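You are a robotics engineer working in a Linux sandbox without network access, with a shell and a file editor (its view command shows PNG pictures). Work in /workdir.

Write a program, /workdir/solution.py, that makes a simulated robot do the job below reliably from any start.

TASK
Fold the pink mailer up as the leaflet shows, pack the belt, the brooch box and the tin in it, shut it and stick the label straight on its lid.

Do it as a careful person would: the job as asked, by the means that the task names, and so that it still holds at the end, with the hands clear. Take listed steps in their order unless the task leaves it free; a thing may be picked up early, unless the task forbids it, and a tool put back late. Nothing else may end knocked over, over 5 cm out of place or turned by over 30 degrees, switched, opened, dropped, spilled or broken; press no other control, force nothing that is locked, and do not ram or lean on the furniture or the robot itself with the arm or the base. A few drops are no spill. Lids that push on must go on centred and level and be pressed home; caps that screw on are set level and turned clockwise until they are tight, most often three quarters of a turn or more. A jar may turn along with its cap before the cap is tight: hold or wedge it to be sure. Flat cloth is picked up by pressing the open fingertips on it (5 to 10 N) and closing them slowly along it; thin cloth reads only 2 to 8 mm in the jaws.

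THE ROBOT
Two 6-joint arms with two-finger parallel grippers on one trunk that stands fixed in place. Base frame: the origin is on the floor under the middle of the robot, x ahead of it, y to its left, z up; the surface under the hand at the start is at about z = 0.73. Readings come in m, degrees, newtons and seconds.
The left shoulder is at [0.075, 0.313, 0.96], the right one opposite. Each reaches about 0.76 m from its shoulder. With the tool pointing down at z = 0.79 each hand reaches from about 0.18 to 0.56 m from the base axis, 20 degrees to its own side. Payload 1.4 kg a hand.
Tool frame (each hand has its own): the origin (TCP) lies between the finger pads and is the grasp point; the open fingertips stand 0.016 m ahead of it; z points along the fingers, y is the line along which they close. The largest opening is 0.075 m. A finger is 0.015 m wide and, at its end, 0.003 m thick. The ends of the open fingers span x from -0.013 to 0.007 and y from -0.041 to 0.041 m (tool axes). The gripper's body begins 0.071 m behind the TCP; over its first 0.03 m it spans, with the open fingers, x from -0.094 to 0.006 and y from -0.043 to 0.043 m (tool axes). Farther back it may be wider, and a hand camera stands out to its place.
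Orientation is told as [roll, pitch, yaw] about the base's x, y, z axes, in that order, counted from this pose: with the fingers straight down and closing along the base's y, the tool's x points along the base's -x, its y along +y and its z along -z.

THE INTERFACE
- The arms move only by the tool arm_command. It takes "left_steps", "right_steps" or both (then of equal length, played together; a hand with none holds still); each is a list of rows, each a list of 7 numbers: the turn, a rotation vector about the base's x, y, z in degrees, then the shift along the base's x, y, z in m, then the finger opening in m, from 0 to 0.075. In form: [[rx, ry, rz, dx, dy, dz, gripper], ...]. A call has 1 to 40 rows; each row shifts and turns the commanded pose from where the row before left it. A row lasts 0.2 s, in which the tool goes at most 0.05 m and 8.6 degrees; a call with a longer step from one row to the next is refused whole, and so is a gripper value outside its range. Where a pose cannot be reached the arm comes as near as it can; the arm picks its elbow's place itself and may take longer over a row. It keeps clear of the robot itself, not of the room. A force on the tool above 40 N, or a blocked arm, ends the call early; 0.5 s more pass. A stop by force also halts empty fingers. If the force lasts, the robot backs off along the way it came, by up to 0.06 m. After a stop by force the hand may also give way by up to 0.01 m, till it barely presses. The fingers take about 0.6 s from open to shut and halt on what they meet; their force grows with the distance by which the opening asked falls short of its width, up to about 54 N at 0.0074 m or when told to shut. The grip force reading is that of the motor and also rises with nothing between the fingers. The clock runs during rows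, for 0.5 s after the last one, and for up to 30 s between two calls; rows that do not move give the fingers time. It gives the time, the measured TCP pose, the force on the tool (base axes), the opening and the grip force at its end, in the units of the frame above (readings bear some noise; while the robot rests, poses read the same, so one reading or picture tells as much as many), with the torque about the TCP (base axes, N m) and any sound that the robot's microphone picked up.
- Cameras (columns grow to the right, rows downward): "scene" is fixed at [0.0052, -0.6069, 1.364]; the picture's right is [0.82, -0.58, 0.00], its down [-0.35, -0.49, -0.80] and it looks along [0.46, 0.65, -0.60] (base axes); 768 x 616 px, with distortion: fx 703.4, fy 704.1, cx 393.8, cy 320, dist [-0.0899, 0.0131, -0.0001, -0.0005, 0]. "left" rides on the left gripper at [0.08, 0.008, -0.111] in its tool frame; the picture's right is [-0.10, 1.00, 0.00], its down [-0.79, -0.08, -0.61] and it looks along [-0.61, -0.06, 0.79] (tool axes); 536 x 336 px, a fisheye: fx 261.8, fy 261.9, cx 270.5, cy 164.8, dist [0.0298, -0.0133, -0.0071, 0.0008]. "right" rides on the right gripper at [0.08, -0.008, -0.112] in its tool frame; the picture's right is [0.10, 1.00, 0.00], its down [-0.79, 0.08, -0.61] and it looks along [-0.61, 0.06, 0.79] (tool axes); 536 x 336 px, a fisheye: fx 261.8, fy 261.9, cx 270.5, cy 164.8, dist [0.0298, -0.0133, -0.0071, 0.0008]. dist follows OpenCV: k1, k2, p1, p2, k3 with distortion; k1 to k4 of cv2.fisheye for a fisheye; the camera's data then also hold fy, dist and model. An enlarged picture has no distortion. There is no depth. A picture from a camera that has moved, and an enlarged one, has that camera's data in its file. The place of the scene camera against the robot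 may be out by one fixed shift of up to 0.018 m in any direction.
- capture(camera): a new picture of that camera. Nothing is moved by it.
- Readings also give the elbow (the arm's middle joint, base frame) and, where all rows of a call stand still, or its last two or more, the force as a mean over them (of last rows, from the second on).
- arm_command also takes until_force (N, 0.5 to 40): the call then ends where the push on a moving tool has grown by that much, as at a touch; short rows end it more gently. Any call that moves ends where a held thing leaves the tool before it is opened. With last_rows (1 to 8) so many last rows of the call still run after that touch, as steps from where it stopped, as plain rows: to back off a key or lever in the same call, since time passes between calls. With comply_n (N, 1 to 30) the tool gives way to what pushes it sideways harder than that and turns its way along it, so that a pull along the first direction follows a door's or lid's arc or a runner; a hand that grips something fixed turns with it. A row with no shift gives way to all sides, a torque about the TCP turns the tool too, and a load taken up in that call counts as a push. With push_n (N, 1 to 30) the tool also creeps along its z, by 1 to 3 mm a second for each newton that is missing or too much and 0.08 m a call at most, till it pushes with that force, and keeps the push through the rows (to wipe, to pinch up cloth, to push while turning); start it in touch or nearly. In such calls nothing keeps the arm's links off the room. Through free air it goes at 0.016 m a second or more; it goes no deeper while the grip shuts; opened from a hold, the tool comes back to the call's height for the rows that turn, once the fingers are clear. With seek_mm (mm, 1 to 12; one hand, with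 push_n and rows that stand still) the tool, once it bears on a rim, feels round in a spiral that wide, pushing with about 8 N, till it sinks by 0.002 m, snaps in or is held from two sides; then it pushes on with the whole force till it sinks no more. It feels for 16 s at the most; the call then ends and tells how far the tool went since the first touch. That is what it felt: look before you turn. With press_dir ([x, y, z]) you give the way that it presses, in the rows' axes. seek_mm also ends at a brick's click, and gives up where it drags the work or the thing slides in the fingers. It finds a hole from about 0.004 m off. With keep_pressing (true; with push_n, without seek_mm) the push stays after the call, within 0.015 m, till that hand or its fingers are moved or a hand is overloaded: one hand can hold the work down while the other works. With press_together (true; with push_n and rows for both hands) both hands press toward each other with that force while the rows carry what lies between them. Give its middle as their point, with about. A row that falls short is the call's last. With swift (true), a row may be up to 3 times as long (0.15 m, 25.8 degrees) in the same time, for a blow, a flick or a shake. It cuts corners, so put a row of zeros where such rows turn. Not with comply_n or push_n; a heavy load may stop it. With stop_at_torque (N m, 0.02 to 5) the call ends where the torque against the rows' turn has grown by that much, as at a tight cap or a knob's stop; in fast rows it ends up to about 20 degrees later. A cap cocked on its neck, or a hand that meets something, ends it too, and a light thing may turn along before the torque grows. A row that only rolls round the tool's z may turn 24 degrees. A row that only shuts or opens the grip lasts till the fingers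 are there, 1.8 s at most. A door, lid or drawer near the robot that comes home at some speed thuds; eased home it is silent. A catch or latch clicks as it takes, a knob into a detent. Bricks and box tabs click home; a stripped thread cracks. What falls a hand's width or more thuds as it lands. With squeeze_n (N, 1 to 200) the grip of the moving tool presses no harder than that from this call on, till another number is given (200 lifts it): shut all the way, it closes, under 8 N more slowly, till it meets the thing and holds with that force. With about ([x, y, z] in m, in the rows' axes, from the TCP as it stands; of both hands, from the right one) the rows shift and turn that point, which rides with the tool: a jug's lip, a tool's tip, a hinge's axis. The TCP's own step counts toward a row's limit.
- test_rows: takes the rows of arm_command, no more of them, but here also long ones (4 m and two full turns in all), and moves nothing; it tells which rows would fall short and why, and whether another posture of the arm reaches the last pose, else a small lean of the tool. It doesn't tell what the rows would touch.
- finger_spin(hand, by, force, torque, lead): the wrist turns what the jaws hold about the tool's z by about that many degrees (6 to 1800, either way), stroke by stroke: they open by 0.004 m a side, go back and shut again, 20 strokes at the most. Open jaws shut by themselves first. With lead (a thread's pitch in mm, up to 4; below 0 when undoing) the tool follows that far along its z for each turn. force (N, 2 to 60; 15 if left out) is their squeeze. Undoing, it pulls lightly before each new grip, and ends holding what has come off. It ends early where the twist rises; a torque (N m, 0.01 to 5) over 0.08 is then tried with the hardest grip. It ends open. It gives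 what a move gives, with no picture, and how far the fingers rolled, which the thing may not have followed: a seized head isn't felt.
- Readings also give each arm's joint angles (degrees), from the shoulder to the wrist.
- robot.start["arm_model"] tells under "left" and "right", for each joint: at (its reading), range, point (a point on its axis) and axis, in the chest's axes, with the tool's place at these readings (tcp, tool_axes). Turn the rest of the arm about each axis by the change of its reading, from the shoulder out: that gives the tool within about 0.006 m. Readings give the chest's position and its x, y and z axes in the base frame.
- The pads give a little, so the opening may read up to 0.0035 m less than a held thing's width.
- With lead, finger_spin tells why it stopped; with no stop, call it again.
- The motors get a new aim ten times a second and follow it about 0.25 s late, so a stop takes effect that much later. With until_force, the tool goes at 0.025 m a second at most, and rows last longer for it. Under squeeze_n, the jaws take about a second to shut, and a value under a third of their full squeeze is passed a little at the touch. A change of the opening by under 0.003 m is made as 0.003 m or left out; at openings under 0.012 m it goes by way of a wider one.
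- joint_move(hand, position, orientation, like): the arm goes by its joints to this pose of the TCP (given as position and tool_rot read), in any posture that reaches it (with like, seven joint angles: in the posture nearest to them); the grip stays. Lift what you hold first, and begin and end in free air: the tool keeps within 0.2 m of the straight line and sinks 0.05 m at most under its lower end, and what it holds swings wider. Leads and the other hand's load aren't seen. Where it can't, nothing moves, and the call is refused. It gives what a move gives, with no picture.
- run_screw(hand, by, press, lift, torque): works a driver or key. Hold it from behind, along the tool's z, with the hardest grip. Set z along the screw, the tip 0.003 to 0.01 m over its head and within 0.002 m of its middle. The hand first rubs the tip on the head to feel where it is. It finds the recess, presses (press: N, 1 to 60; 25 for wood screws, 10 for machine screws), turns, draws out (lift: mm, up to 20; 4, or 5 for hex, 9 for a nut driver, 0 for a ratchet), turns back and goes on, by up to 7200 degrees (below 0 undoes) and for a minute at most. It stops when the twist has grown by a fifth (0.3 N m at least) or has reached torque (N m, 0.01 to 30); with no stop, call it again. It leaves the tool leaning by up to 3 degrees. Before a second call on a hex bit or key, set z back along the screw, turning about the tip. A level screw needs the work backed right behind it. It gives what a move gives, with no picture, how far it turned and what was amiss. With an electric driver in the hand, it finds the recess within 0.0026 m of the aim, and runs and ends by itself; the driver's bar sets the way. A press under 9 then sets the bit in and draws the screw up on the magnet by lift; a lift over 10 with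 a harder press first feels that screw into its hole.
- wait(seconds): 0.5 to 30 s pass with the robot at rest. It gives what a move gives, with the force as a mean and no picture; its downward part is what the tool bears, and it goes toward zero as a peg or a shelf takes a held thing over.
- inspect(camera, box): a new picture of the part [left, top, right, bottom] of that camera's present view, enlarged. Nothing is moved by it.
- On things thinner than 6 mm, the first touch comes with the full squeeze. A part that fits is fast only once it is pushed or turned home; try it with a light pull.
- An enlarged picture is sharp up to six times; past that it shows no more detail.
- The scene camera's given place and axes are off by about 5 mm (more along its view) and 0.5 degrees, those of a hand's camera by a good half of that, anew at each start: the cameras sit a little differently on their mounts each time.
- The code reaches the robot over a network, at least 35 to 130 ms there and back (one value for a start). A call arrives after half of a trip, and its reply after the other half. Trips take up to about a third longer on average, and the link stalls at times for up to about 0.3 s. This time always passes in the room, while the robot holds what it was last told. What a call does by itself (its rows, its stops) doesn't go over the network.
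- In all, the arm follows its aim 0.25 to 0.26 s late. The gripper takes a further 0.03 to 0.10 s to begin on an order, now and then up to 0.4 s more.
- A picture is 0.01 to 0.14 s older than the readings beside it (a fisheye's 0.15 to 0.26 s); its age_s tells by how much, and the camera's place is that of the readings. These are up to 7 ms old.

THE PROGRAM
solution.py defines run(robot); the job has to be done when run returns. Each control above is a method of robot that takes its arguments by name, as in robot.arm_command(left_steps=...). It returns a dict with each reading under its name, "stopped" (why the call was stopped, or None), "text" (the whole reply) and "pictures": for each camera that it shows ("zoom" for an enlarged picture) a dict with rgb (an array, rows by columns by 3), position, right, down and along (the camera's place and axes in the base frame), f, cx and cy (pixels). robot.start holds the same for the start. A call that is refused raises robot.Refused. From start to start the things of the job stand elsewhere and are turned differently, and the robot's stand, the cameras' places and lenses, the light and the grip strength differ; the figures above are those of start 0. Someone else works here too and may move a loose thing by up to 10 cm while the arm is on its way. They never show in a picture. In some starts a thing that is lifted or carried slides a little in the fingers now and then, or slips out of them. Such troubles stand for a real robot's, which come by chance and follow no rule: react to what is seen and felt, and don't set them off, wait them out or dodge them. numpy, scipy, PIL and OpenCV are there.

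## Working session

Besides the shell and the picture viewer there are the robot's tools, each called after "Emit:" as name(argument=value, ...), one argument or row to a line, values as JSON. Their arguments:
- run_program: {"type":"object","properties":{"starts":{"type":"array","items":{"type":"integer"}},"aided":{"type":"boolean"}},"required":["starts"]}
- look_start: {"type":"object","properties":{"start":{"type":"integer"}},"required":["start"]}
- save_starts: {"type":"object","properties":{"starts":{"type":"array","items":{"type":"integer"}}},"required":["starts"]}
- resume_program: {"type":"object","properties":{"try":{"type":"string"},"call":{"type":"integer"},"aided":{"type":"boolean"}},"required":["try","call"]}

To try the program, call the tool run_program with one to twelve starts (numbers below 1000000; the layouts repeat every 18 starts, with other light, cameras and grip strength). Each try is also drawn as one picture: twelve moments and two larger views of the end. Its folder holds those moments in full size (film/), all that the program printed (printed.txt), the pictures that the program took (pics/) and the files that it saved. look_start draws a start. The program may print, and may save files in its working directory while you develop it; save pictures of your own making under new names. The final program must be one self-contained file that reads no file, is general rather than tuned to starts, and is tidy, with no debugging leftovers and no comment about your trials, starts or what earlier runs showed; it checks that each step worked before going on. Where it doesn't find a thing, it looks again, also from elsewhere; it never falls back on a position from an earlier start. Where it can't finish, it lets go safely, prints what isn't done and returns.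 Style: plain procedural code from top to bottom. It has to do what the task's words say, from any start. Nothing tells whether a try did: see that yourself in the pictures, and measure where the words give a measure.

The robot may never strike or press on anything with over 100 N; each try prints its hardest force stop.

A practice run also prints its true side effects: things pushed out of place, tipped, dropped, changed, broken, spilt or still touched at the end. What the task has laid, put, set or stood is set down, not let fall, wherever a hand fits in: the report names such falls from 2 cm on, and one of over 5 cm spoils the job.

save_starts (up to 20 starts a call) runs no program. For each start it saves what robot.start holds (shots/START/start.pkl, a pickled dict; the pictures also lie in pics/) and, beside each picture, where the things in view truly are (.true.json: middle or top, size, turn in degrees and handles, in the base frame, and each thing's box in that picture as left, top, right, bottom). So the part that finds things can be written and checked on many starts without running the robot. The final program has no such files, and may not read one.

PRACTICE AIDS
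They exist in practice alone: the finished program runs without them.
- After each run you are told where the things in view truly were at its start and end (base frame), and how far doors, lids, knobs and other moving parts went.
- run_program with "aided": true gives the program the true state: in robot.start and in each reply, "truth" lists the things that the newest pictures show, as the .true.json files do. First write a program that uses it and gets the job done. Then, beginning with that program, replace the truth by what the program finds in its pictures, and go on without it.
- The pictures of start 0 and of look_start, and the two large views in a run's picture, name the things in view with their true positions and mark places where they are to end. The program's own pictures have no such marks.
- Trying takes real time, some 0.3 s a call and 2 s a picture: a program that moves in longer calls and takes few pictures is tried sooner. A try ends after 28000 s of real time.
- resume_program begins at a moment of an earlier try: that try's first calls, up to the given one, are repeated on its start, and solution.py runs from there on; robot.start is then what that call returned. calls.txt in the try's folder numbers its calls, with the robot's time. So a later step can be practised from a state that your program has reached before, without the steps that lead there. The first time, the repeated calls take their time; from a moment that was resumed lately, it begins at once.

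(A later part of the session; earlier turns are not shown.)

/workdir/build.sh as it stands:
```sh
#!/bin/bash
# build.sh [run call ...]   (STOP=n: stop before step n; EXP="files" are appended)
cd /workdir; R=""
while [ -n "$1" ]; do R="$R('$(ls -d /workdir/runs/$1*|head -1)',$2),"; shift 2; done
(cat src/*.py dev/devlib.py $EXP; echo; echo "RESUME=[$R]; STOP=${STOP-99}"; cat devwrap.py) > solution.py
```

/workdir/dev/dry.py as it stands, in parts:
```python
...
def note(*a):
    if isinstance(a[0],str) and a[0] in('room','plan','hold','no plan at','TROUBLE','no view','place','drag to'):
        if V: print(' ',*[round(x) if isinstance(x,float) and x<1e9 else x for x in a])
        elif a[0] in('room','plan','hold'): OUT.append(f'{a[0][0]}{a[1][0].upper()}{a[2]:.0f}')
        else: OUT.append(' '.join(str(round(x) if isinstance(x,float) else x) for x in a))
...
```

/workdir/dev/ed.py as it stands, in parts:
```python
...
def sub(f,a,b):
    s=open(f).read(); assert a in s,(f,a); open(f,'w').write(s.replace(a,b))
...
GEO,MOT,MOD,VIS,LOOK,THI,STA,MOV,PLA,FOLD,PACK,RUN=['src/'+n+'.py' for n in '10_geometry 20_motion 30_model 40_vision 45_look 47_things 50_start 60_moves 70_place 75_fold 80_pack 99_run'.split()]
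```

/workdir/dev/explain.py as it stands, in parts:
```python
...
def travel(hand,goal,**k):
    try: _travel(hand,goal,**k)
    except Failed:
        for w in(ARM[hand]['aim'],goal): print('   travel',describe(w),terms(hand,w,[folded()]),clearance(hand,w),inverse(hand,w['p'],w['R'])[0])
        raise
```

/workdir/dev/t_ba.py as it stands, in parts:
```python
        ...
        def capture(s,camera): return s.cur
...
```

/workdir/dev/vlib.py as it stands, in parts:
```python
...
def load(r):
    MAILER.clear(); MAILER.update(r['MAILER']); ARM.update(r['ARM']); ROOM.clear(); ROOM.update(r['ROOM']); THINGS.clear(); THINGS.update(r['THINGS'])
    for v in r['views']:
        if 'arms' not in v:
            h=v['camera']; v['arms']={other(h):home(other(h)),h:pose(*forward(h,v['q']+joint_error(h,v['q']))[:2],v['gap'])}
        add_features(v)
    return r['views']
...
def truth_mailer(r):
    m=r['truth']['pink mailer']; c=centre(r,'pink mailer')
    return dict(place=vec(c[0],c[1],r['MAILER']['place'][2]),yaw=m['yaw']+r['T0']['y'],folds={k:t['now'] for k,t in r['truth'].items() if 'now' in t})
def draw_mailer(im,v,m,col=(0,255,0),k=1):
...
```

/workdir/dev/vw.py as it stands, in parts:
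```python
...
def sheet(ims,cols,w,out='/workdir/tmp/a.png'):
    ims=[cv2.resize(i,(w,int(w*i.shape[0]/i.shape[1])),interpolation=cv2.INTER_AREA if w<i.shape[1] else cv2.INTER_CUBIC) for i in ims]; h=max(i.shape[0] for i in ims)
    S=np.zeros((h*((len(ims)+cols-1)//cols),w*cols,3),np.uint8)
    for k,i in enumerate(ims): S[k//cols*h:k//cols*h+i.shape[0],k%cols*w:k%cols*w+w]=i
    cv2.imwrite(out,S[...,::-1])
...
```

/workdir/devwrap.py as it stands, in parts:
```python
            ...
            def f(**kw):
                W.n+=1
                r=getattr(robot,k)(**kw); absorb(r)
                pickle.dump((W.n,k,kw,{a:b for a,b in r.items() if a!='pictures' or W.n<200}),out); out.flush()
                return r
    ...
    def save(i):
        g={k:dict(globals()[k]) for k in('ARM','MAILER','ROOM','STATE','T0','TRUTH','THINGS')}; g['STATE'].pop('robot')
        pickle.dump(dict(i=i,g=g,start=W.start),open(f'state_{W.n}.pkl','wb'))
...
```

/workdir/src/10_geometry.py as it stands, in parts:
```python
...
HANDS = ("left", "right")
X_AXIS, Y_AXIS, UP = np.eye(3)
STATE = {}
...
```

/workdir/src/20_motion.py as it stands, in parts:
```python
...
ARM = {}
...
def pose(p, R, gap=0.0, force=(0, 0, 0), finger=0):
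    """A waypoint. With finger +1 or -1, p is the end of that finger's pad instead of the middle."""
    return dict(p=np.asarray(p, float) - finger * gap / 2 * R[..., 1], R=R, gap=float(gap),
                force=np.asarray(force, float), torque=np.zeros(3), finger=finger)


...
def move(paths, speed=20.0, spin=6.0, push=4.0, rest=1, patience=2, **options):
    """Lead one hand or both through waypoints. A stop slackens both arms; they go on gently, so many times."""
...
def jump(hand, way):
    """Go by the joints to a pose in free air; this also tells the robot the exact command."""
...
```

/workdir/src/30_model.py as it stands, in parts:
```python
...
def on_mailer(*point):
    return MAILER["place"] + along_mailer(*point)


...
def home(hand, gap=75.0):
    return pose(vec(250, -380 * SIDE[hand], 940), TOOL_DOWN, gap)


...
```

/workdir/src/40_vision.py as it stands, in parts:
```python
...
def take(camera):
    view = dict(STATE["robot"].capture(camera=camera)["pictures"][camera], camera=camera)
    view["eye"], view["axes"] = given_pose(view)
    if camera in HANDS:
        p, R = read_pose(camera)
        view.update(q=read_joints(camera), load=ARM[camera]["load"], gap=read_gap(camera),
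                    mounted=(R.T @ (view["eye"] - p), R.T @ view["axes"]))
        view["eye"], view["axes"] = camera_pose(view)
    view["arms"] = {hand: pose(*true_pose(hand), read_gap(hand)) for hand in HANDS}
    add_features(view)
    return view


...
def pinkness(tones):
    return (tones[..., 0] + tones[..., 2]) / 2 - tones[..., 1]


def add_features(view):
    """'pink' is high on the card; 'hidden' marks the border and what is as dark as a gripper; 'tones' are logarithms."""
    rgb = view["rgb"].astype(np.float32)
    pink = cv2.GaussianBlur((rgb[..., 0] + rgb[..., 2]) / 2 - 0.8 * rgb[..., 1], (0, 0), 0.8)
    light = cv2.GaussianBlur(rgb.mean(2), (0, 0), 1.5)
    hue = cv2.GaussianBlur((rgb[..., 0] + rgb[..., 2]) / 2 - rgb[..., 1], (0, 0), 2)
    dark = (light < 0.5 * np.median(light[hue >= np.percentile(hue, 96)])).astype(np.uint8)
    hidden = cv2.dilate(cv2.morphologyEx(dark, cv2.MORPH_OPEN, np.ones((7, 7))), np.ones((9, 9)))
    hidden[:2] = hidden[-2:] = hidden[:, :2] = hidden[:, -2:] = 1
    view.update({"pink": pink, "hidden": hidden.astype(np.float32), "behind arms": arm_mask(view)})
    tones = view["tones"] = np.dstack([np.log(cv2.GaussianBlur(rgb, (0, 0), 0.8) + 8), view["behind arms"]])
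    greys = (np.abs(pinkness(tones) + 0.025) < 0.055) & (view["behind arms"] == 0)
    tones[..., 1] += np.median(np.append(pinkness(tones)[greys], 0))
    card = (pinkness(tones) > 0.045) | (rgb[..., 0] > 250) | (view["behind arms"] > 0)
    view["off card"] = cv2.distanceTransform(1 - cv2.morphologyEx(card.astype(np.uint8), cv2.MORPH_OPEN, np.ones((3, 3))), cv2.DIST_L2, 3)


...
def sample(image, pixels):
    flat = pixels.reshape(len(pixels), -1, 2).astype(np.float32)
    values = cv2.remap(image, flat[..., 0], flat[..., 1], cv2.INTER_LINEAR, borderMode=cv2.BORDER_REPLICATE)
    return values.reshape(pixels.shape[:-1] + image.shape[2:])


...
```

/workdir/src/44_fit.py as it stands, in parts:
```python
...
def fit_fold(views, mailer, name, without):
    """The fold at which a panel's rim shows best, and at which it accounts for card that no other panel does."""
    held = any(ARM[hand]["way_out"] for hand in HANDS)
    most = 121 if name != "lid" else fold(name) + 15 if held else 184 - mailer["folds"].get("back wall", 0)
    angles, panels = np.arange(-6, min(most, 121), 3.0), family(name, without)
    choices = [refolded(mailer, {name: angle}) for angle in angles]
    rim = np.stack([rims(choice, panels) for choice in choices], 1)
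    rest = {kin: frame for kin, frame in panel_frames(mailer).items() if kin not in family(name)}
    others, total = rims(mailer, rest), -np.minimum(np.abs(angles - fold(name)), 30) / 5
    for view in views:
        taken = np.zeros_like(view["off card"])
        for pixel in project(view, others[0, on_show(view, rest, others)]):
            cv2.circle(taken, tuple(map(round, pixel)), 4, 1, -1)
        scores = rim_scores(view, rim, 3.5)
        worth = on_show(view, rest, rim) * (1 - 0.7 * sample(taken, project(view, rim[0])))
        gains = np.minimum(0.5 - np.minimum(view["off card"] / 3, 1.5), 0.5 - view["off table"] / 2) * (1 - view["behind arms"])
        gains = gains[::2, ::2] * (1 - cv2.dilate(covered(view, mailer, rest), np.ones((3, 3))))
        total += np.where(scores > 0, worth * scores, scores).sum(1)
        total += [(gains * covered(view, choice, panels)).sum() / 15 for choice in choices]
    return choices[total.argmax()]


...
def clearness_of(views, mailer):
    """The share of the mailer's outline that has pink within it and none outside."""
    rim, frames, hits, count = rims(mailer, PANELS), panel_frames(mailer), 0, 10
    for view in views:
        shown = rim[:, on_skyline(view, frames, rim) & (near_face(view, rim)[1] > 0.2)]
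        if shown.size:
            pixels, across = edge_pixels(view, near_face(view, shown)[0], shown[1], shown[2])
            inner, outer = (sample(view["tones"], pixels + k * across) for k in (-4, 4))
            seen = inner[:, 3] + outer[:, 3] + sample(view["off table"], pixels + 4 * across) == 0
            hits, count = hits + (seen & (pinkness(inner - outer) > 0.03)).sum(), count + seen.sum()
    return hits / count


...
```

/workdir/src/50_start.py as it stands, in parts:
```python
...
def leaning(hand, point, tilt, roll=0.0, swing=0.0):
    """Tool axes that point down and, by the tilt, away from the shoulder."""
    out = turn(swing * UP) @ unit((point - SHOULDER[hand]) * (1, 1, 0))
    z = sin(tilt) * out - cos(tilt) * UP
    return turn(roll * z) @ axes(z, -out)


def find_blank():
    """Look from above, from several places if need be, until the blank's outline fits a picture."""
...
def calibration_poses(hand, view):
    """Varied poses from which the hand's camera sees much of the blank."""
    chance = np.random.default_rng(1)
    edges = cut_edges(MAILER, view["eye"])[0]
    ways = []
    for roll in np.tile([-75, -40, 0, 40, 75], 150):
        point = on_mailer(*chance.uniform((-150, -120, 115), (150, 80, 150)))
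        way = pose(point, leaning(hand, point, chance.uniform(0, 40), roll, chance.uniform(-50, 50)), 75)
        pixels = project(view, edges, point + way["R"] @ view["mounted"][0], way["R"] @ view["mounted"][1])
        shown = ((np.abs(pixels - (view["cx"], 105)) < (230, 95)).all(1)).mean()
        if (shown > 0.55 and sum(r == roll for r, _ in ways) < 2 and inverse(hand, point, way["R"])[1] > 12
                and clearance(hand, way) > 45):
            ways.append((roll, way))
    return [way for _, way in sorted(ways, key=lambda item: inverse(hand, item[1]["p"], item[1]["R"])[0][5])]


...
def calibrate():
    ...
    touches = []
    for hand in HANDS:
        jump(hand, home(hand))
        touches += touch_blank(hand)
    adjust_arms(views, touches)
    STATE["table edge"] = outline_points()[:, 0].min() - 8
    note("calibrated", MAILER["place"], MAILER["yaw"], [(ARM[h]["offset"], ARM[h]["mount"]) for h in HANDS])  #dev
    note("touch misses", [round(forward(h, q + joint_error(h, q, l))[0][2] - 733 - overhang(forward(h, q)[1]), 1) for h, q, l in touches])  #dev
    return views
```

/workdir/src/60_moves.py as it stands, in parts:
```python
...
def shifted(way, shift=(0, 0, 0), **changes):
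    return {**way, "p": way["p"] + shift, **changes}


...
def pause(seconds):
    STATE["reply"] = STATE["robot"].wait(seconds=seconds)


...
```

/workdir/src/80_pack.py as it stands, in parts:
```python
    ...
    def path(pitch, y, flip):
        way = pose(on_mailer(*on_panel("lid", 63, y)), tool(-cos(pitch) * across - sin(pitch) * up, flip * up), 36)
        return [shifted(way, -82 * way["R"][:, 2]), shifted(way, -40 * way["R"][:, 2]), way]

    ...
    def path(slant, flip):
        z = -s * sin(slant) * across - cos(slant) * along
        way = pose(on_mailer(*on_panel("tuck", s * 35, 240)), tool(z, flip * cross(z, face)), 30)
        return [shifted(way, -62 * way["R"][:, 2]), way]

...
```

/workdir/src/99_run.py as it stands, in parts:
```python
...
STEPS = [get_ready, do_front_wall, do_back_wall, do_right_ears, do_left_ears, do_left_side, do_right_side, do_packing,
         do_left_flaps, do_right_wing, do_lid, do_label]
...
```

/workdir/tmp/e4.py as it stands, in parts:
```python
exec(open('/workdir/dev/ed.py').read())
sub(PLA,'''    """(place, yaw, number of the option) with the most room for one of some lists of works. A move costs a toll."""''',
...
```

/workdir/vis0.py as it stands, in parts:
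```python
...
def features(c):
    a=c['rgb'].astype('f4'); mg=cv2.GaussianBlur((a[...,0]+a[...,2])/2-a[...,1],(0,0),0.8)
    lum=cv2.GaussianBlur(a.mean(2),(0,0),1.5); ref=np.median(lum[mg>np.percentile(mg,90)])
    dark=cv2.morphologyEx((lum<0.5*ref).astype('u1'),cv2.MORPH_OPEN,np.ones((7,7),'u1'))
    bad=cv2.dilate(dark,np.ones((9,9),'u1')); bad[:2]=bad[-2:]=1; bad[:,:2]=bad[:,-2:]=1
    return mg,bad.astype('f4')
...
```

```bash
cd /workdir; cat > dev/e_expo.py <<'E'
def exp():
    for hand in HANDS:
        aim = ARM[hand]["aim"]
        move({hand: pose(aim["p"] + UP * max(0, 940 - aim["p"][2]), aim["R"], aim["gap"])})
        jump(hand, home(hand))
    view = find_blank(); travel(view["camera"], home(view["camera"]))
    hand='left'; R=STATE['robot']
    def shot(tag,box=None):
        p=R.capture(camera=hand)['pictures'][hand] if box is None else R.inspect(camera=hand,box=box)['pictures']['zoom']
        note(tag,p['rgb'].shape,int(p['rgb'].mean()),round(float((p['rgb'].min(2)>250).mean()),2),{k:v for k,v in p.items() if k in('f','cx','cy','model')})
    ways=calibration_poses(hand, view)
    travel(hand, ways[4], rest=2)
    shot('first'); shot('again'); pause(10); shot('waited'); shot('full',[0,0,535,335]); shot('part',[120,10,420,170]); shot('small',[220,60,320,130]); shot('after')
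    for h in (80,40,15):
        point=on_mailer(0,0,h); travel(hand,pose(point,leaning(hand,point,10),75),rest=2); shot(f'close {h}')
    travel(hand, ways[4], rest=2); shot('back')
    move({hand:shifted(ARM[hand]['aim'],gap=0)},rest=3); shot('shut')
STEPS[0]=exp
E
STOP=1 EXP=dev/e_expo.py ./build.sh
```

```text
(no output)
```

Emit:
run_program(
  starts=[71],
  aided=true,
)

```text
start 71: the program ran to its end; ended at 61 s after 46 calls; force stops 0; side effects: none; picture: runs/094_start71/film.png
truly, at the start (base frame, m): pink mailer middle [0.442, -0.047, 0.731], turned -81.0 degrees; belt middle [0.737, 0.32, 0.744], turned 81.0 degrees; pink mailer inside top [0.446, -0.047, 0.733], turned -81.0 degrees; brooch box middle [0.658, 0.333, 0.744], turned 85.0 degrees; tin middle [0.579, 0.346, 0.744], turned 81.0 degrees; label middle [0.542, -0.24, 0.805], turned -121.0 degrees; pink mailer right inner wall middle [0.47, -0.232, 0.731], turned to 0.0 degrees (shut 90.0, open 0.0); label feeder middle [0.58, -0.263, 0.767], turned -121.0 degrees; pink mailer right wall top middle [0.465, -0.199, 0.731], turned to 0.0 degrees (shut 90.0, open 0.0); pink mailer right front ear middle [0.376, -0.167, 0.731], turned to -0.0 degrees (shut 90.0, open 0.0); pink mailer right outer wall middle [0.46, -0.165, 0.731], turned to -0.0 degrees (shut 90.0, open 0.0); yellow t-shirt middle [0.685, -0.525, 0.736], its own corners (two of the hem, then the upper outer ends) [[0.519, -0.649, 0.732], [0.851, -0.649, 0.732], [0.754, -0.546, 0.735], [0.616, -0.541, 0.735]], the middle of its top edge [0.685, -0.625, 0.736], 51% lying open; pink mailer right back ear middle [0.541, -0.143, 0.731], turned to 0.0 degrees (shut 90.0, open 0.0)
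truly, at the end (base frame, m): pink mailer middle [0.442, -0.047, 0.731], turned -81.0 degrees; belt middle [0.737, 0.32, 0.744], turned 81.0 degrees; pink mailer inside top [0.446, -0.047, 0.733], turned -81.0 degrees; brooch box middle [0.658, 0.333, 0.744], turned 85.0 degrees; tin middle [0.579, 0.346, 0.744], turned 81.0 degrees; label middle [0.542, -0.24, 0.805], turned -121.0 degrees; pink mailer left front ear middle [0.344, 0.048, 0.731], turned to -0.0 degrees (shut 90.0, open 0.0); pink mailer front wall middle [0.359, -0.06, 0.731], turned to 0.0 degrees (shut 90.0, open 0.0); pink mailer left outer wall middle [0.425, 0.07, 0.731], turned to -0.0 degrees (shut 90.0, open 0.0); pink mailer left wall top middle [0.42, 0.104, 0.731], turned to 0.0 degrees (shut 90.0, open 0.0); pink mailer left inner wall middle [0.415, 0.137, 0.731], turned to 0.0 degrees (shut 90.0, open 0.0); pink mailer left back ear middle [0.508, 0.072, 0.731], turned to 0.0 degrees (shut 90.0, open 0.0); pink mailer right front ear middle [0.376, -0.167, 0.731], turned to -0.0 degrees (shut 90.0, open 0.0); pink mailer back wall middle [0.526, -0.035, 0.731], turned to -0.0 degrees (shut 90.0, open 0.0); pink mailer right outer wall middle [0.46, -0.165, 0.731], turned to -0.0 degrees (shut 90.0, open 0.0); pink mailer right wall top middle [0.465, -0.199, 0.731], turned to 0.0 degrees (shut 90.0, open 0.0)
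truly, parts that move: pink mailer right inner wall turns from 90 (shut) to 0 (open) degrees: 0 at the start, 0 to 0 on the way, 0 at the end; pink mailer right wall top turns from 90 (shut) to 0 (open) degrees: 0 at the start, 0 to 0 on the way, 0 at the end; pink mailer right front ear turns from 90 (shut) to 0 (open) degrees: -0 at the start, -0 to -0 on the way, -0 at the end; pink mailer right outer wall turns from 90 (shut) to 0 (open) degrees: -0 at the start, -0 to -0 on the way, -0 at the end; pink mailer right back ear turns from 90 (shut) to 0 (open) degrees: 0 at the start, 0 to 0 on the way, 0 at the end; pink mailer left inner wall turns from 90 (shut) to 0 (open) degrees: 0 at the start, 0 to 0 on the way, 0 at the end; pink mailer left wall top turns from 90 (shut) to 0 (open) degrees: 0 at the start, 0 to 0 on the way, 0 at the end; pink mailer left front ear turns from 90 (shut) to 0 (open) degrees: -0 at the start, -0 to -0 on the way, -0 at the end
```

```bash
cd /workdir; grep -v settle runs/094_start71/log.txt | cut -c1-160 | tail -16; python3 - <<'E'
import glob,numpy as np,re,sys
sys.path.insert(0,'dev'); from vw import sheet
from PIL import Image
fs=sorted([f for f in glob.glob('runs/094_start71/pics/*.png') if 'left' in f or 'zoom' in f],key=lambda f:int(f.split('/')[-1].split('_')[0]))[-12:]
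print(fs)
sheet([np.array(Image.open(f).convert('RGB').resize((536,336))) for f in fs],4,360)
E
```

```text
0 ===== 0 exp t=0 real=0
24 first (336, 536, 3) 170 0.4 {'f': 261.8, 'cx': 270.5, 'cy': 164.8, 'model': 'fisheye'}
25 again (336, 536, 3) 169 0.4 {'f': 261.8, 'cx': 270.5, 'cy': 164.8, 'model': 'fisheye'}
27 waited (336, 536, 3) 167 0.4 {'f': 261.8, 'cx': 270.5, 'cy': 164.8, 'model': 'fisheye'}
28 full (536, 536, 3) 130 0.1 {'f': 125.0, 'cx': 267.8, 'cy': 267.8}
29 part (536, 536, 3) 205 0.3 {'f': 364.1, 'cx': 269.0, 'cy': 402.2}
30 small (536, 536, 3) 252 0.7 {'f': 1317.7, 'cx': 270.7, 'cy': 636.6}
31 after (336, 536, 3) 172 0.4 {'f': 261.8, 'cx': 270.5, 'cy': 164.8, 'model': 'fisheye'}
34 close 80 (336, 536, 3) 179 0.4 {'f': 261.8, 'cx': 270.5, 'cy': 164.8, 'model': 'fisheye'}
37 close 40 (336, 536, 3) 185 0.4 {'f': 261.8, 'cx': 270.5, 'cy': 164.8, 'model': 'fisheye'}
40 close 15 (336, 536, 3) 188 0.3 {'f': 261.8, 'cx': 270.5, 'cy': 164.8, 'model': 'fisheye'}
43 back (336, 536, 3) 173 0.4 {'f': 261.8, 'cx': 270.5, 'cy': 164.8, 'model': 'fisheye'}
46 shut (336, 536, 3) 182 0.5 {'f': 261.8, 'cx': 270.5, 'cy': 164.8, 'model': 'fisheye'}
46 ===== 1 do_front_wall t=61 real=35
['runs/094_start71/pics/028_left.png', 'runs/094_start71/pics/029_left.png', 'runs/094_start71/pics/032_left.png', 'runs/094_start71/pics/033_zoom.png', 'runs/094_start71/pics/034_zoom.png', 'runs/094_start71/pics/035_zoom.png', 'runs/094_start71/pics/036_left.png', 'runs/094_start71/pics/040_left.png', 'runs/094_start71/pics/043_left.png', 'runs/094_start71/pics/046_left.png', 'runs/094_start71/pics/050_left.png', 'runs/094_start71/pics/053_left.png']
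```

View /workdir/tmp/a.png

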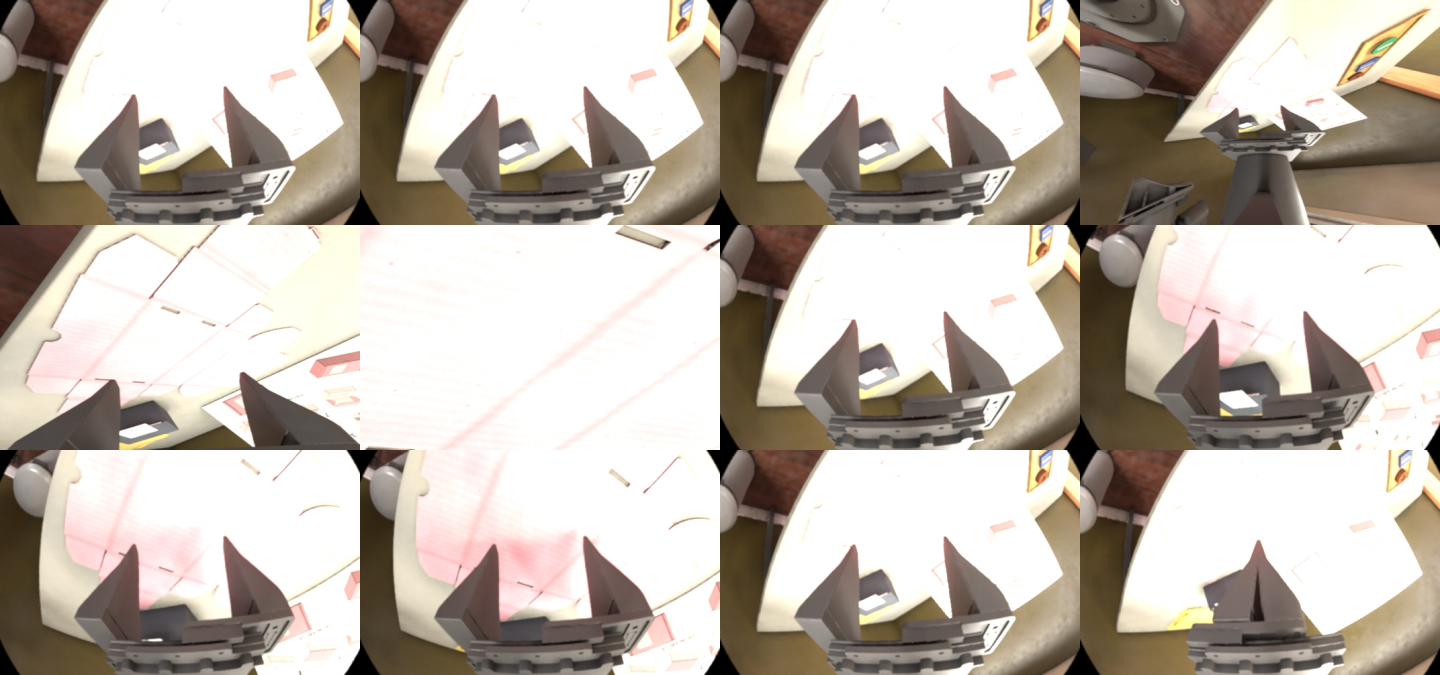

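```bash
cd /workdir; cat dev/looks.py; cat dev/lib.py; sed -n '/def report/,/^def /p' dev/devlib.py; cat dev/ed.py; du -sh runs; df -h /workdir | tail -1
```

```text
# cache of the look records with complete truth
exec(open('/workdir/dev/vlib.py').read())
import glob,os
os.makedirs('/workdir/tmp/looks',exist_ok=True)
for d in sorted(glob.glob(f'/workdir/runs/{sys.argv[1]}_start*')):
    for r in records(os.path.basename(d)):
        if r['kind']=='look' and r['views']:
            r.pop('zoom',None); pickle.dump(r,open(f"/workdir/tmp/looks/{os.path.basename(d).replace('start','')}_{r['n']:04d}.pkl",'wb'))
import glob,sys
exec(''.join(open(f).read() for f in sorted(glob.glob('/workdir/src/*.py'))))
np.set_printoptions(suppress=True,linewidth=200,precision=1)
def note(*a): pass
def show(*a): pass
def report(views,names,m,c):
    z=closeup()['pictures']['zoom']; keep('look',views,names=names,zoom=z,locked=STATE['locked']); ab=lambda k:''.join(w[0] for w in k.split())
    T=true_mailer() if 'pink mailer' in TRUTH else None
    d=lambda a,b:'%.1f,%.1f,%.1f'%(*((a['place']-b['place'])@turn(b['yaw']*UP))[:2],a['yaw']-b['yaw'])
    note('LOOK',len(views),f'c={c:.2f} moved',d(m,MAILER),*[f"{ab(k)}:{m['folds'][k]:.0f}" for k in names],*(['| err',d(m,T),
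      *[f"!{ab(k)}:{m['folds'].get(k,0):.0f}/{a:.0f}" for k,a in T['folds'].items() if abs(a-m['folds'].get(k,0))>6 and TRUTH[k]['n']>=WRAP.n-1],'|',tstr()] if T else []))
import os; os.chdir('/workdir')
def sub(f,a,b):
    s=open(f).read(); assert a in s,(f,a); open(f,'w').write(s.replace(a,b))
def between(f,a,b,new):
    s=open(f).read(); i=s.index(a); j=s.index(b,i) if b else len(s); open(f,'w').write(s[:i]+new+s[j:])
GEO,MOT,MOD,VIS,LOOK,THI,STA,MOV,PLA,FOLD,PACK,RUN=['src/'+n+'.py' for n in '10_geometry 20_motion 30_model 40_vision 45_look 47_things 50_start 60_moves 70_place 75_fold 80_pack 99_run'.split()]
49G	runs
/dev/vda        252G   55G   27G  68% /
```

```bash
cd /workdir; cat dev/vlib.py; cat dev/t_fit.py; ls tmp/looks 2>/dev/null | cut -c1-3 | sort | uniq -c; grep -h "LOOK" runs/089_start*/log.txt runs/092_start*/log.txt | wc -l;  grep "LOOK" runs/08[39]_start*/log.txt runs/092_start*/log.txt | grep '!' | sed 's/|[^|]*$//; s/runs.//; s/.log.txt//' | grep -v "!lwt\|!rwt" | cut -c1-150 | head -50
```

```text
exec(open('/workdir/dev/lib.py').read()); sys.path.insert(0,'/workdir/dev'); from vw import *; import time
def load(r):
    MAILER.clear(); MAILER.update(r['MAILER']); ARM.update(r['ARM']); ROOM.clear(); ROOM.update(r['ROOM']); THINGS.clear(); THINGS.update(r['THINGS'])
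    for v in r['views']:
        if 'arms' not in v:
            h=v['camera']; v['arms']={other(h):home(other(h)),h:pose(*forward(h,v['q']+joint_error(h,v['q']))[:2],v['gap'])}
        add_features(v)
    return r['views']
def centre(r,n):
    T=r['T0']; o=T.get('o',vec(400,-50,0)); return turn(T['y']*UP)@(1000*vec(*r['truth'][n]['centre'])-o)+o+T['d']*vec(1,1,0)
def draw_thing(im,v,n,t,col=(255,0,0)):
    S=SHAPES[n]
    for z in {0,S['height']}:
        for u in project(v,t['foot']+S['points']@turn(t['yaw']*UP).T+z*UP): cv2.circle(im,tuple((u*16).astype(int)),12,col,-1,cv2.LINE_AA,4)
def truth_mailer(r):
    m=r['truth']['pink mailer']; c=centre(r,'pink mailer')
    return dict(place=vec(c[0],c[1],r['MAILER']['place'][2]),yaw=m['yaw']+r['T0']['y'],folds={k:t['now'] for k,t in r['truth'].items() if 'now' in t})
def draw_mailer(im,v,m,col=(0,255,0),k=1):
    for name,(R,t) in panel_frames(m).items():
        o=PANELS[name]['outline']; P=edge_samples([np.vstack([o,o[:1]])],5)[:,:2]@R[:,:2].T+t
        P=P+np.sign((v['eye']-t)@R[:,2])*1.5*R[:,2]
        P=P[first_hit(panel_frames(m),v['eye'],P)>0.975]
        if len(P):
            for u in project(v,P): cv2.circle(im,tuple(((u*k+(k-1)/2)*16).astype(int)),9,col,-1,cv2.LINE_AA,4)
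    return im
# t_fit.py glob [stride [phase]] ; SHIFT=mm displaces the guess
exec(open('/workdir/dev/vlib.py').read())
import glob,os
def report(views,names,m,c): global GOT; GOT=(m,c,names)
ab=lambda k:''.join(w[0] for w in k.split())
rng=np.random.default_rng(0)
for f in sorted(glob.glob(f'/workdir/tmp/looks/{sys.argv[1]}*'))[int(sys.argv[3]) if len(sys.argv)>3 else 0::int(sys.argv[2]) if len(sys.argv)>2 else 1]:
    r=pickle.load(open(f,'rb')); STATE['table edge']=[232,290,121,187,204,275,148,324,316,159,174,276,179,214,286,235,272,300][int(f.split('_')[-2])%18]+8; V=load(r); T=truth_mailer(r); t0=time.time()
    for k,a in T['folds'].items():
        if k not in r['names'] and r['truth'][k]['n']>=r['n']-2 and abs(a-fold(k))>15: MAILER['folds']={**MAILER['folds'],k:a}
    STATE['locked']=[k for h in HANDS if T['folds'].get(h+' wall top',0)>70 and T['folds'].get(h+' outer wall',0)>82 for k in (*ears(h),h+' inner wall')]
    for k in STATE['locked']: MAILER['folds']={**MAILER['folds'],k:90,k.replace('inner wall','wall top'):90}
    if os.environ.get('SHIFT'):
        a=rng.uniform(0,360); MAILER['place']=MAILER['place']+float(os.environ['SHIFT'])*vec(cos(a),sin(a),0); MAILER['yaw']+=rng.uniform(-15,15)
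    was=dict(MAILER); fit_mailer(V,r['names']); m,c,names=GOT
    d=(m['place']-T['place'])@turn(T['yaw']*UP)
    print(os.path.basename(f)[:-4],len(V),f"c={c:.2f} d={d[0]:.1f},{d[1]:.1f},{m['yaw']-T['yaw']:.1f} tilt={r['truth']['pink mailer']['tilt']} t={time.time()-t0:.1f}",
      *[f"{ab(k)}:{was['folds'].get(k,0):.0f}>{m['folds'][k]:.0f}/{T['folds'].get(k,0):.0f}"+'?'*(k not in r['truth'] or r['truth'][k]['n']<r['n']-2) for k in names],flush=True)
    if os.environ.get('DRAW'): sheet([draw_mailer(v['rgb'].copy(),v,m) for v in V],3,536)
    165 070
    156 073
    189 074
541
083_start42:359 LOOK 5 c=0.95 moved 0.0,0.1,0.0 fw:82 | err -1.7,0.6,-0.3 !rfe:0/-7 
083_start42:474 LOOK 6 c=0.93 moved 5.1,3.8,-2.4 fw:82 bw:81 l:2 | err 0.2,-1.3,0.4 !lfe:0/-7 !rfe:0/-7 
083_start42:510 LOOK 3 c=0.91 moved 0.2,0.7,0.0 bw:78 | err 0.1,-1.2,-0.1 !lfe:0/-7 !rfe:0/-7 
083_start42:615 LOOK 6 c=0.95 moved -0.2,0.3,0.0 fw:83 bw:71 rfe:91 rbe:91 | err -0.1,-0.9,-0.1 !lfe:0/-7 
083_start42:657 LOOK 3 c=0.91 moved -1.0,0.5,-0.4 bw:71 | err -2.2,-1.4,-0.5 !lfe:0/-7 
083_start43:1291 LOOK 3 c=0.90 moved -1.0,-1.5,1.1 l:1 t:21 llw:-2 | err -2.0,-1.0,1.0 !t:21/1 
083_start44:1280 LOOK 3 c=0.94 moved 2.0,-2.9,1.5 l:-1 t:23 | err 0.9,-1.7,1.1 !t:23/16 
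083_start44:1347 LOOK 3 c=0.89 moved -1.4,0.3,0.6 l:-2 t:40 llw:-1 | err -0.2,-0.3,1.0 !t:40/16 
083_start44:1583 LOOK 6 c=0.97 moved -0.5,10.6,0.0 l:1 t:70 rlw:93 | err 1.9,-1.0,0.3 !rlw:93/84 
083_start44:1638 LOOK 6 c=0.97 moved -2.6,4.7,0.3 l:1 t:70 | err 2.4,-0.7,0.4 !rlw:93/84 
083_start46:1091 LOOK 3 c=0.86 moved -0.5,-1.1,-0.0 bw:75 | err 0.0,-1.9,-0.3 !liw:57/66 
083_start46:1194 LOOK 3 c=0.78 moved -1.9,1.9,-0.7 lfe:93 lbe:87 | err 0.0,0.6,0.7 !fw:90/82 
083_start46:1481 LOOK 6 c=0.80 moved 5.1,7.7,8.2 bw:78 lbe:104 low:13 liw:48 | err -0.6,-0.8,-0.1 !liw:48/55 !lfe:93/73 !lbe:104/81 
083_start46:1521 LOOK 3 c=0.79 moved -3.8,2.6,-0.3 lfe:96 lbe:79 | err -1.4,2.5,0.6 !fw:90/77 
083_start46:1784 LOOK 6 c=0.89 moved 1.4,11.1,3.3 bw:78 lbe:85 low:13 liw:46 | err -1.3,-0.3,0.9 !liw:46/53 !lfe:96/73 
083_start46:1818 LOOK 3 c=0.80 moved -5.0,2.6,-0.6 lfe:106 lbe:84 | err -2.4,1.7,0.2 !fw:90/82 
083_start56:371 LOOK 5 c=0.96 moved -0.1,0.6,0.1 fw:83 | err -1.2,-0.4,0.3 !lfe:0/-6 !rfe:0/-6 
083_start56:482 LOOK 6 c=0.88 moved 4.7,6.0,-3.2 fw:83 bw:83 l:5 | err -0.0,-0.7,0.2 !lfe:0/-6 
083_start56:541 LOOK 6 c=0.82 moved -3.2,2.6,0.3 fw:83 bw:78 rfe:-7 rbe:1 | err 0.3,-1.2,0.7 !lfe:0/-6 
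083_start56:581 LOOK 3 c=0.78 moved 1.1,2.7,0.1 bw:77 | err 0.4,0.4,0.5 !lfe:0/-6 
083_start56:696 LOOK 6 c=0.87 moved -0.3,-1.0,0.2 fw:83 bw:73 rfe:87 rbe:91 | err 0.2,-1.6,0.6 !lfe:0/-6 
083_start56:732 LOOK 3 c=0.88 moved -2.5,0.9,-0.1 bw:74 | err -3.0,-1.4,0.3 !lfe:0/-6 
083_start57:647 LOOK 3 c=0.90 moved -2.7,0.7,0.3 bw:67 | err -1.0,-0.9,0.7 !rlw:0/-10 
083_start57:794 LOOK 3 c=0.94 moved -1.1,5.1,-1.9 lfe:86 lbe:95 | err -1.1,0.2,0.5 !rlw:0/-10 
083_start57:925 LOOK 3 c=0.89 moved 2.2,4.8,0.1 | err -1.8,-1.6,0.5 !liw:90/96 
089_start49:1339 LOOK 3 c=0.89 moved -0.1,-1.0,3.3 l:-1 t:18 | err 0.0,-0.6,1.6 !t:18/11 
089_start49:1525 LOOK 3 c=0.83 moved -0.1,-0.7,-0.6 l:92 t:83 llw:65 | err 1.9,-1.1,0.1 !l:92/-3 !t:83/19 
089_start49:1624 LOOK 3 c=0.80 moved -0.9,2.9,0.3 l:-5 t:40 llw:65 | err 1.1,1.3,1.0 !t:40/19 
089_start49:1739 LOOK 3 c=0.94 moved -2.7,1.3,1.1 l:-3 t:34 llw:1 | err -0.3,0.5,1.1 !t:34/20 
089_start51:1362 LOOK 3 c=0.88 moved -0.9,-1.0,-0.0 l:-5 t:24 llw:0 | err -0.9,-1.9,-0.4 !t:24/12 
089_start51:1517 LOOK 3 c=0.92 moved -1.2,1.0,0.0 l:-1 t:104 rlw:2 | err -0.1,-0.4,-0.7 !t:104/70 
089_start52:1654 LOOK 6 c=0.95 moved -24.7,-12.1,-17.3 l:10 t:85 | err 0.5,0.7,-0.2 !llw:88/77 
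089_start52:1768 LOOK 6 c=0.94 moved 11.5,-64.5,-0.3 l:11 t:71 | err -2.5,-1.4,-0.5 !llw:88/76 
089_start52:1791 LOOK 6 c=0.95 moved 1.7,-2.5,1.0 l:11 t:78 | err -0.8,-3.9,0.5 !llw:88/76 
089_start52:1814 LOOK 6 c=0.95 moved -0.1,-0.1,0.1 l:11 t:78 | err -0.9,-4.0,0.6 !llw:88/76 
089_start53:1681 LOOK 3 c=0.94 moved -1.0,1.3,0.1 l:-2 t:100 rlw:2 | err -0.0,-1.3,0.2 !t:100/70 
089_start60:1474 LOOK 6 c=0.95 moved -0.1,1.0,-0.6 l:1 t:65 rlw:96 | err -0.1,-0.5,0.0 !rlw:96/89 
089_start61:1357 LOOK 3 c=0.91 moved 0.0,-3.7,0.7 l:2 t:21 llw:0 | err -1.4,-0.5,0.7 !t:21/0 
089_start62:1776 LOOK 6 c=0.97 moved 24.1,13.6,1.2 l:-1 t:69 | err -0.9,-0.1,0.8 !rlw:95/89 
089_start62:1827 LOOK 6 c=0.97 moved 2.6,-1.2,-0.3 l:-3 t:71 | err 0.7,-0.8,0.9 !rlw:95/89 
089_start62:1931 LOOK 6 c=0.97 moved 4.5,-0.2,-1.6 l:94 t:76 | err 2.3,-0.8,0.3 !rlw:95/89 
089_start62:2063 LOOK 6 c=0.98 moved 0.2,-0.3,-0.5 | err 2.4,-0.1,0.8 !rlw:95/89 
092_start69:617 LOOK 3 c=0.91 moved -5.1,2.6,0.9 bw:115 | err -6.1,2.1,0.2 !bw:115/75 
092_start69:764 LOOK 3 c=0.85 moved -1.4,5.3,0.3 bw:116 | err -3.3,0.8,-0.5 !bw:116/74 
092_start69:875 LOOK 3 c=0.88 moved -0.7,3.3,-0.3 bw:115 | err -2.7,0.8,-0.1 !bw:115/78 
092_start69:974 LOOK 3 c=0.87 moved -1.2,4.3,-0.1 bw:114 | err -2.2,-0.2,-0.9 !bw:114/72 
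092_start69:1077 LOOK 3 c=0.84 moved -0.7,5.7,-0.7 bw:116 | err -2.6,0.1,-0.5 !bw:116/61 
092_start72:1220 LOOK 3 c=0.90 moved -2.8,-0.3,-0.3 | err 0.3,-5.5,0.0 !rbe:89/99 
092_start72:1421 LOOK 3 c=0.92 moved -1.9,2.9,0.7 | err -0.8,-4.8,0.9 !rbe:89/99 
092_start73:514 LOOK 3 c=0.45 moved -2.9,15.4,-9.7 bw:91 | err -2.0,17.0,-9.6 !bw:91/80 
```

```bash
cd /workdir; rm -rf tmp/looks; export OMP_NUM_THREADS=1 OPENBLAS_NUM_THREADS=1; (python3 dev/looks.py 089 & python3 dev/looks.py 092; wait); ls tmp/looks | wc -l; python3 - <<'E'
exec(open('/workdir/dev/vlib.py').read())
ims=[]
for f in ('092_69_0617','092_73_0514','092_69_0420'):
    r=pickle.load(open(f'/workdir/tmp/looks/{f}.pkl','rb')); V=load(r)
    for v in V[:3]:
        rgb=v['rgb']; R=cv2.GaussianBlur(rgb[...,0],(0,0),1.5); top=np.percentile(R,99.5); print(top,end=' ')
        im=rgb.copy(); im[(R>0.8*top)&(v['off card']>0)]=(0,120,255); im[(R>0.9*top)&(v['off card']>0)]=(0,0,255); im[v['off card']==0]//=2; im[(v['off card']==0),1]+=100
        ims+=[rgb,im]
sheet(ims,6,270)
E
```

```text
541
191.0 173.0 193.0 255.0 255.0 255.0 171.0 200.0 193.0 
```

View /workdir/tmp/a.png

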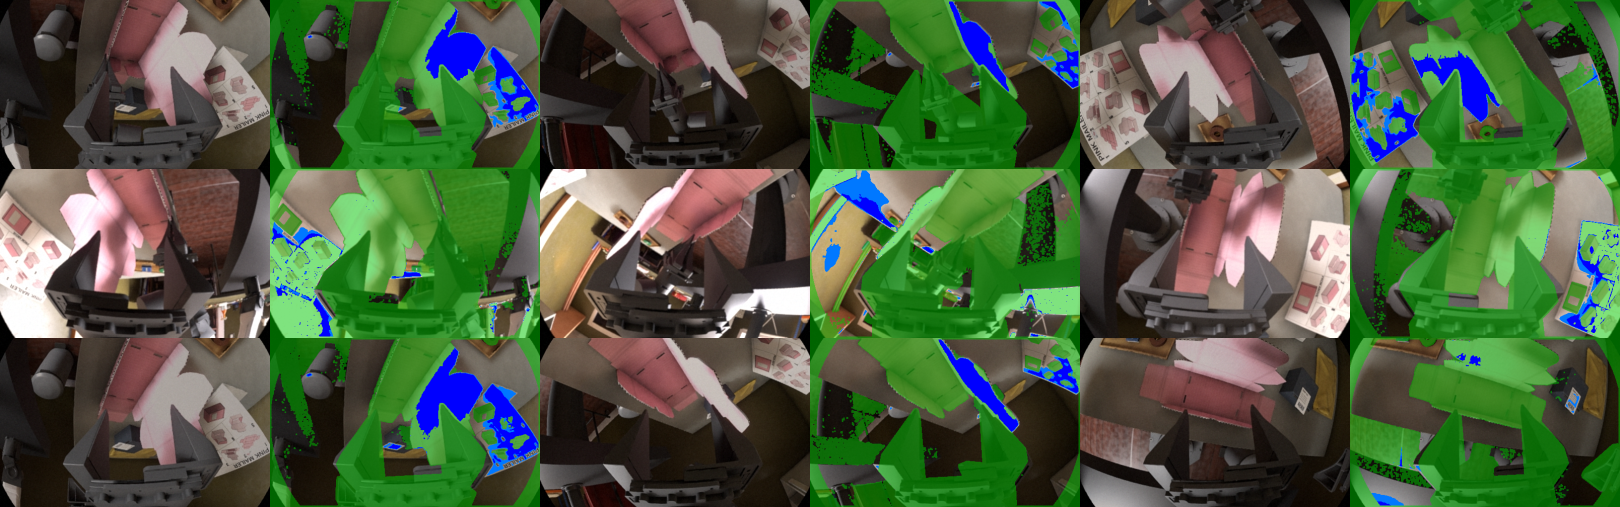

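```bash
cd /workdir; export OMP_NUM_THREADS=1 OPENBLAS_NUM_THREADS=1; python3 - <<'E'
exec(open('/workdir/dev/ed.py').read()); FIT='src/44_fit.py'
sub(VIS,'''    card = (pinkness(tones) > 0.045) | (rgb[..., 0] > 250) | (view["behind arms"] > 0)
''','''    red = cv2.GaussianBlur(rgb[..., 0], (0, 0), 1.5)
    view["glare"] = ((red > 0.9 * np.percentile(red, 99.5)) & (pinkness(tones) <= 0.045)).astype(np.float32)
    card = (pinkness(tones) > 0.045) | (view["glare"] + view["behind arms"] > 0)
''')
sub(VIS,'''    """'pink' is high on the card; 'hidden' marks the border and what is as dark as a gripper; 'tones' are logarithms."""''',
'''    """'pink' is high on the card; 'hidden' marks the border and what is as dark as a gripper; 'tones' are logarithms.

    'glare' marks what is so bright that card cannot be told from paper.
    """''')
sub(VIS,'''    view = dict(STATE["robot"].capture(camera=camera)["pictures"][camera], camera=camera)
''','''    """A picture with its features. If it is washed out, an enlarged one is taken, which is exposed less."""
    view = dict(STATE["robot"].capture(camera=camera)["pictures"][camera], camera=camera)
    if (view["rgb"].min(2) > 250).mean() > 0.25:
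        view = dict(STATE["robot"].inspect(camera=camera, box=[85, 0, 455, 200])["pictures"]["zoom"], camera=camera)
''')
sub(FIT,'''0.5 - view["off table"] / 2) * (1 - view["behind arms"])
''','''0.5 - view["off table"] / 2)
        gains = gains * (1 - view["behind arms"]) * (1 - view["glare"])
''')
sub(FIT,'''            seen = inner[:, 3] + outer[:, 3] + sample(view["off table"], pixels + 4 * across) == 0
''','''            unsure = sample(view["glare"], pixels - 4 * across) + sample(view["off table"], pixels + 4 * across)
            seen = inner[:, 3] + outer[:, 3] + unsure == 0
''')
sub(STA,'''(view["cx"], 105))''','''(view["cx"], view["cy"] - 60))''')
sub(STA,'''    return views
''','')
E
grep -n "def take" -A3 src/40_vision.py | head; python3 dev/t_fit.py 092_69 2 0 > tmp/f0.txt & python3 dev/t_fit.py 092_69 2 1 > tmp/f1.txt; wait; sort tmp/f0.txt tmp/f1.txt; python3 dev/t_fit.py 092_73_0514
```

```text
13:def take(camera):
14-    """A picture with its features. If it is washed out, an enlarged one is taken, which is exposed less."""
15-    view = dict(STATE["robot"].capture(camera=camera)["pictures"][camera], camera=camera)
16-    if (view["rgb"].min(2) > 250).mean() > 0.25:
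092_69_0211 6 c=0.98 d=-0.9,0.8,-0.9 tilt=0 t=0.6 fw:9>7/7
092_69_0303 6 c=0.96 d=-0.3,0.5,-0.9 tilt=0 t=0.6 fw:82>81/82
092_69_0420 6 c=0.87 d=-0.9,0.3,-0.9 tilt=0 t=1.0 fw:90>81/82 bw:80>80/80 l:0>2/1
092_69_0462 3 c=0.87 d=1.4,-1.7,-0.2 tilt=0 t=0.3 bw:80>77/78
092_69_0575 6 c=0.91 d=-0.9,-0.6,-0.3 tilt=0 t=1.2 fw:90>82/82 bw:77>74/75 rfe:91>91/91 rbe:91>87/87
092_69_0617 3 c=0.92 d=-3.3,1.2,-0.3 tilt=0 t=0.3 bw:74>74/75
092_69_0728 6 c=0.92 d=-0.9,-0.1,-1.0 tilt=0 t=1.1 fw:90>82/82 bw:115>73/75 lfe:91>90/88 lbe:91>67/67
092_69_0764 3 c=0.92 d=-2.9,1.0,-0.6 tilt=0 t=0.4 bw:73>73/74
092_69_0831 6 c=0.94 d=-1.4,-0.4,-0.6 tilt=0 t=1.1 fw:90>82/82 bw:116>78/79 lfe:90>89/88 lbe:91>73/76
092_69_0875 3 c=0.93 d=-2.0,1.3,-0.2 tilt=0 t=0.4 bw:78>76/78
092_69_0940 6 c=0.91 d=-1.2,-0.1,-0.7 tilt=0 t=1.1 fw:90>82/82 bw:115>70/72 lfe:89>90/88 lbe:91>75/76
092_69_0974 3 c=0.92 d=-2.8,-0.1,-1.2 tilt=0 t=0.4 bw:70>70/72
092_69_1039 6 c=0.92 d=-0.6,-0.2,-0.9 tilt=0 t=1.1 fw:90>81/82 bw:114>58/60 lfe:90>90/88 lbe:91>75/76
092_69_1077 3 c=0.91 d=-2.8,0.4,-0.7 tilt=0 t=0.4 bw:58>59/61
092_69_1148 6 c=0.92 d=-0.8,-0.7,-0.7 tilt=0 t=1.2 fw:90>82/82 bw:116>57/59 lfe:90>90/88? lbe:91>76/77
092_73_0514 3 c=0.45 d=-2.0,17.0,-9.6 tilt=0 t=5.7 bw:82>91/80
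```

```bash
cd /workdir; export OMP_NUM_THREADS=1 OPENBLAS_NUM_THREADS=1; DRAW=1 python3 dev/t_fit.py 092_73_0514; (python3 dev/t_fit.py 0 1 0 > tmp/f_all.txt 2>&1 &) ; python3 - <<'E'
exec(open('/workdir/dev/vlib.py').read())
from PIL import Image
A=np.array(Image.open('tmp/a.png'))
r=pickle.load(open('/workdir/tmp/looks/092_73_0514.pkl','rb')); V=load(r); T=truth_mailer(r)
B=np.hstack([draw_mailer(v['rgb'].copy(),v,T) for v in V])
C=np.hstack([np.dstack([np.clip(128+1000*pinkness(v['tones']),0,255).astype(np.uint8)]*3) for v in V])
Image.fromarray(np.vstack([A,B,C])).save('tmp/b.png')
E
```

```text
092_73_0514 3 c=0.45 d=-2.0,17.0,-9.6 tilt=0 t=5.7 bw:82>91/80
```

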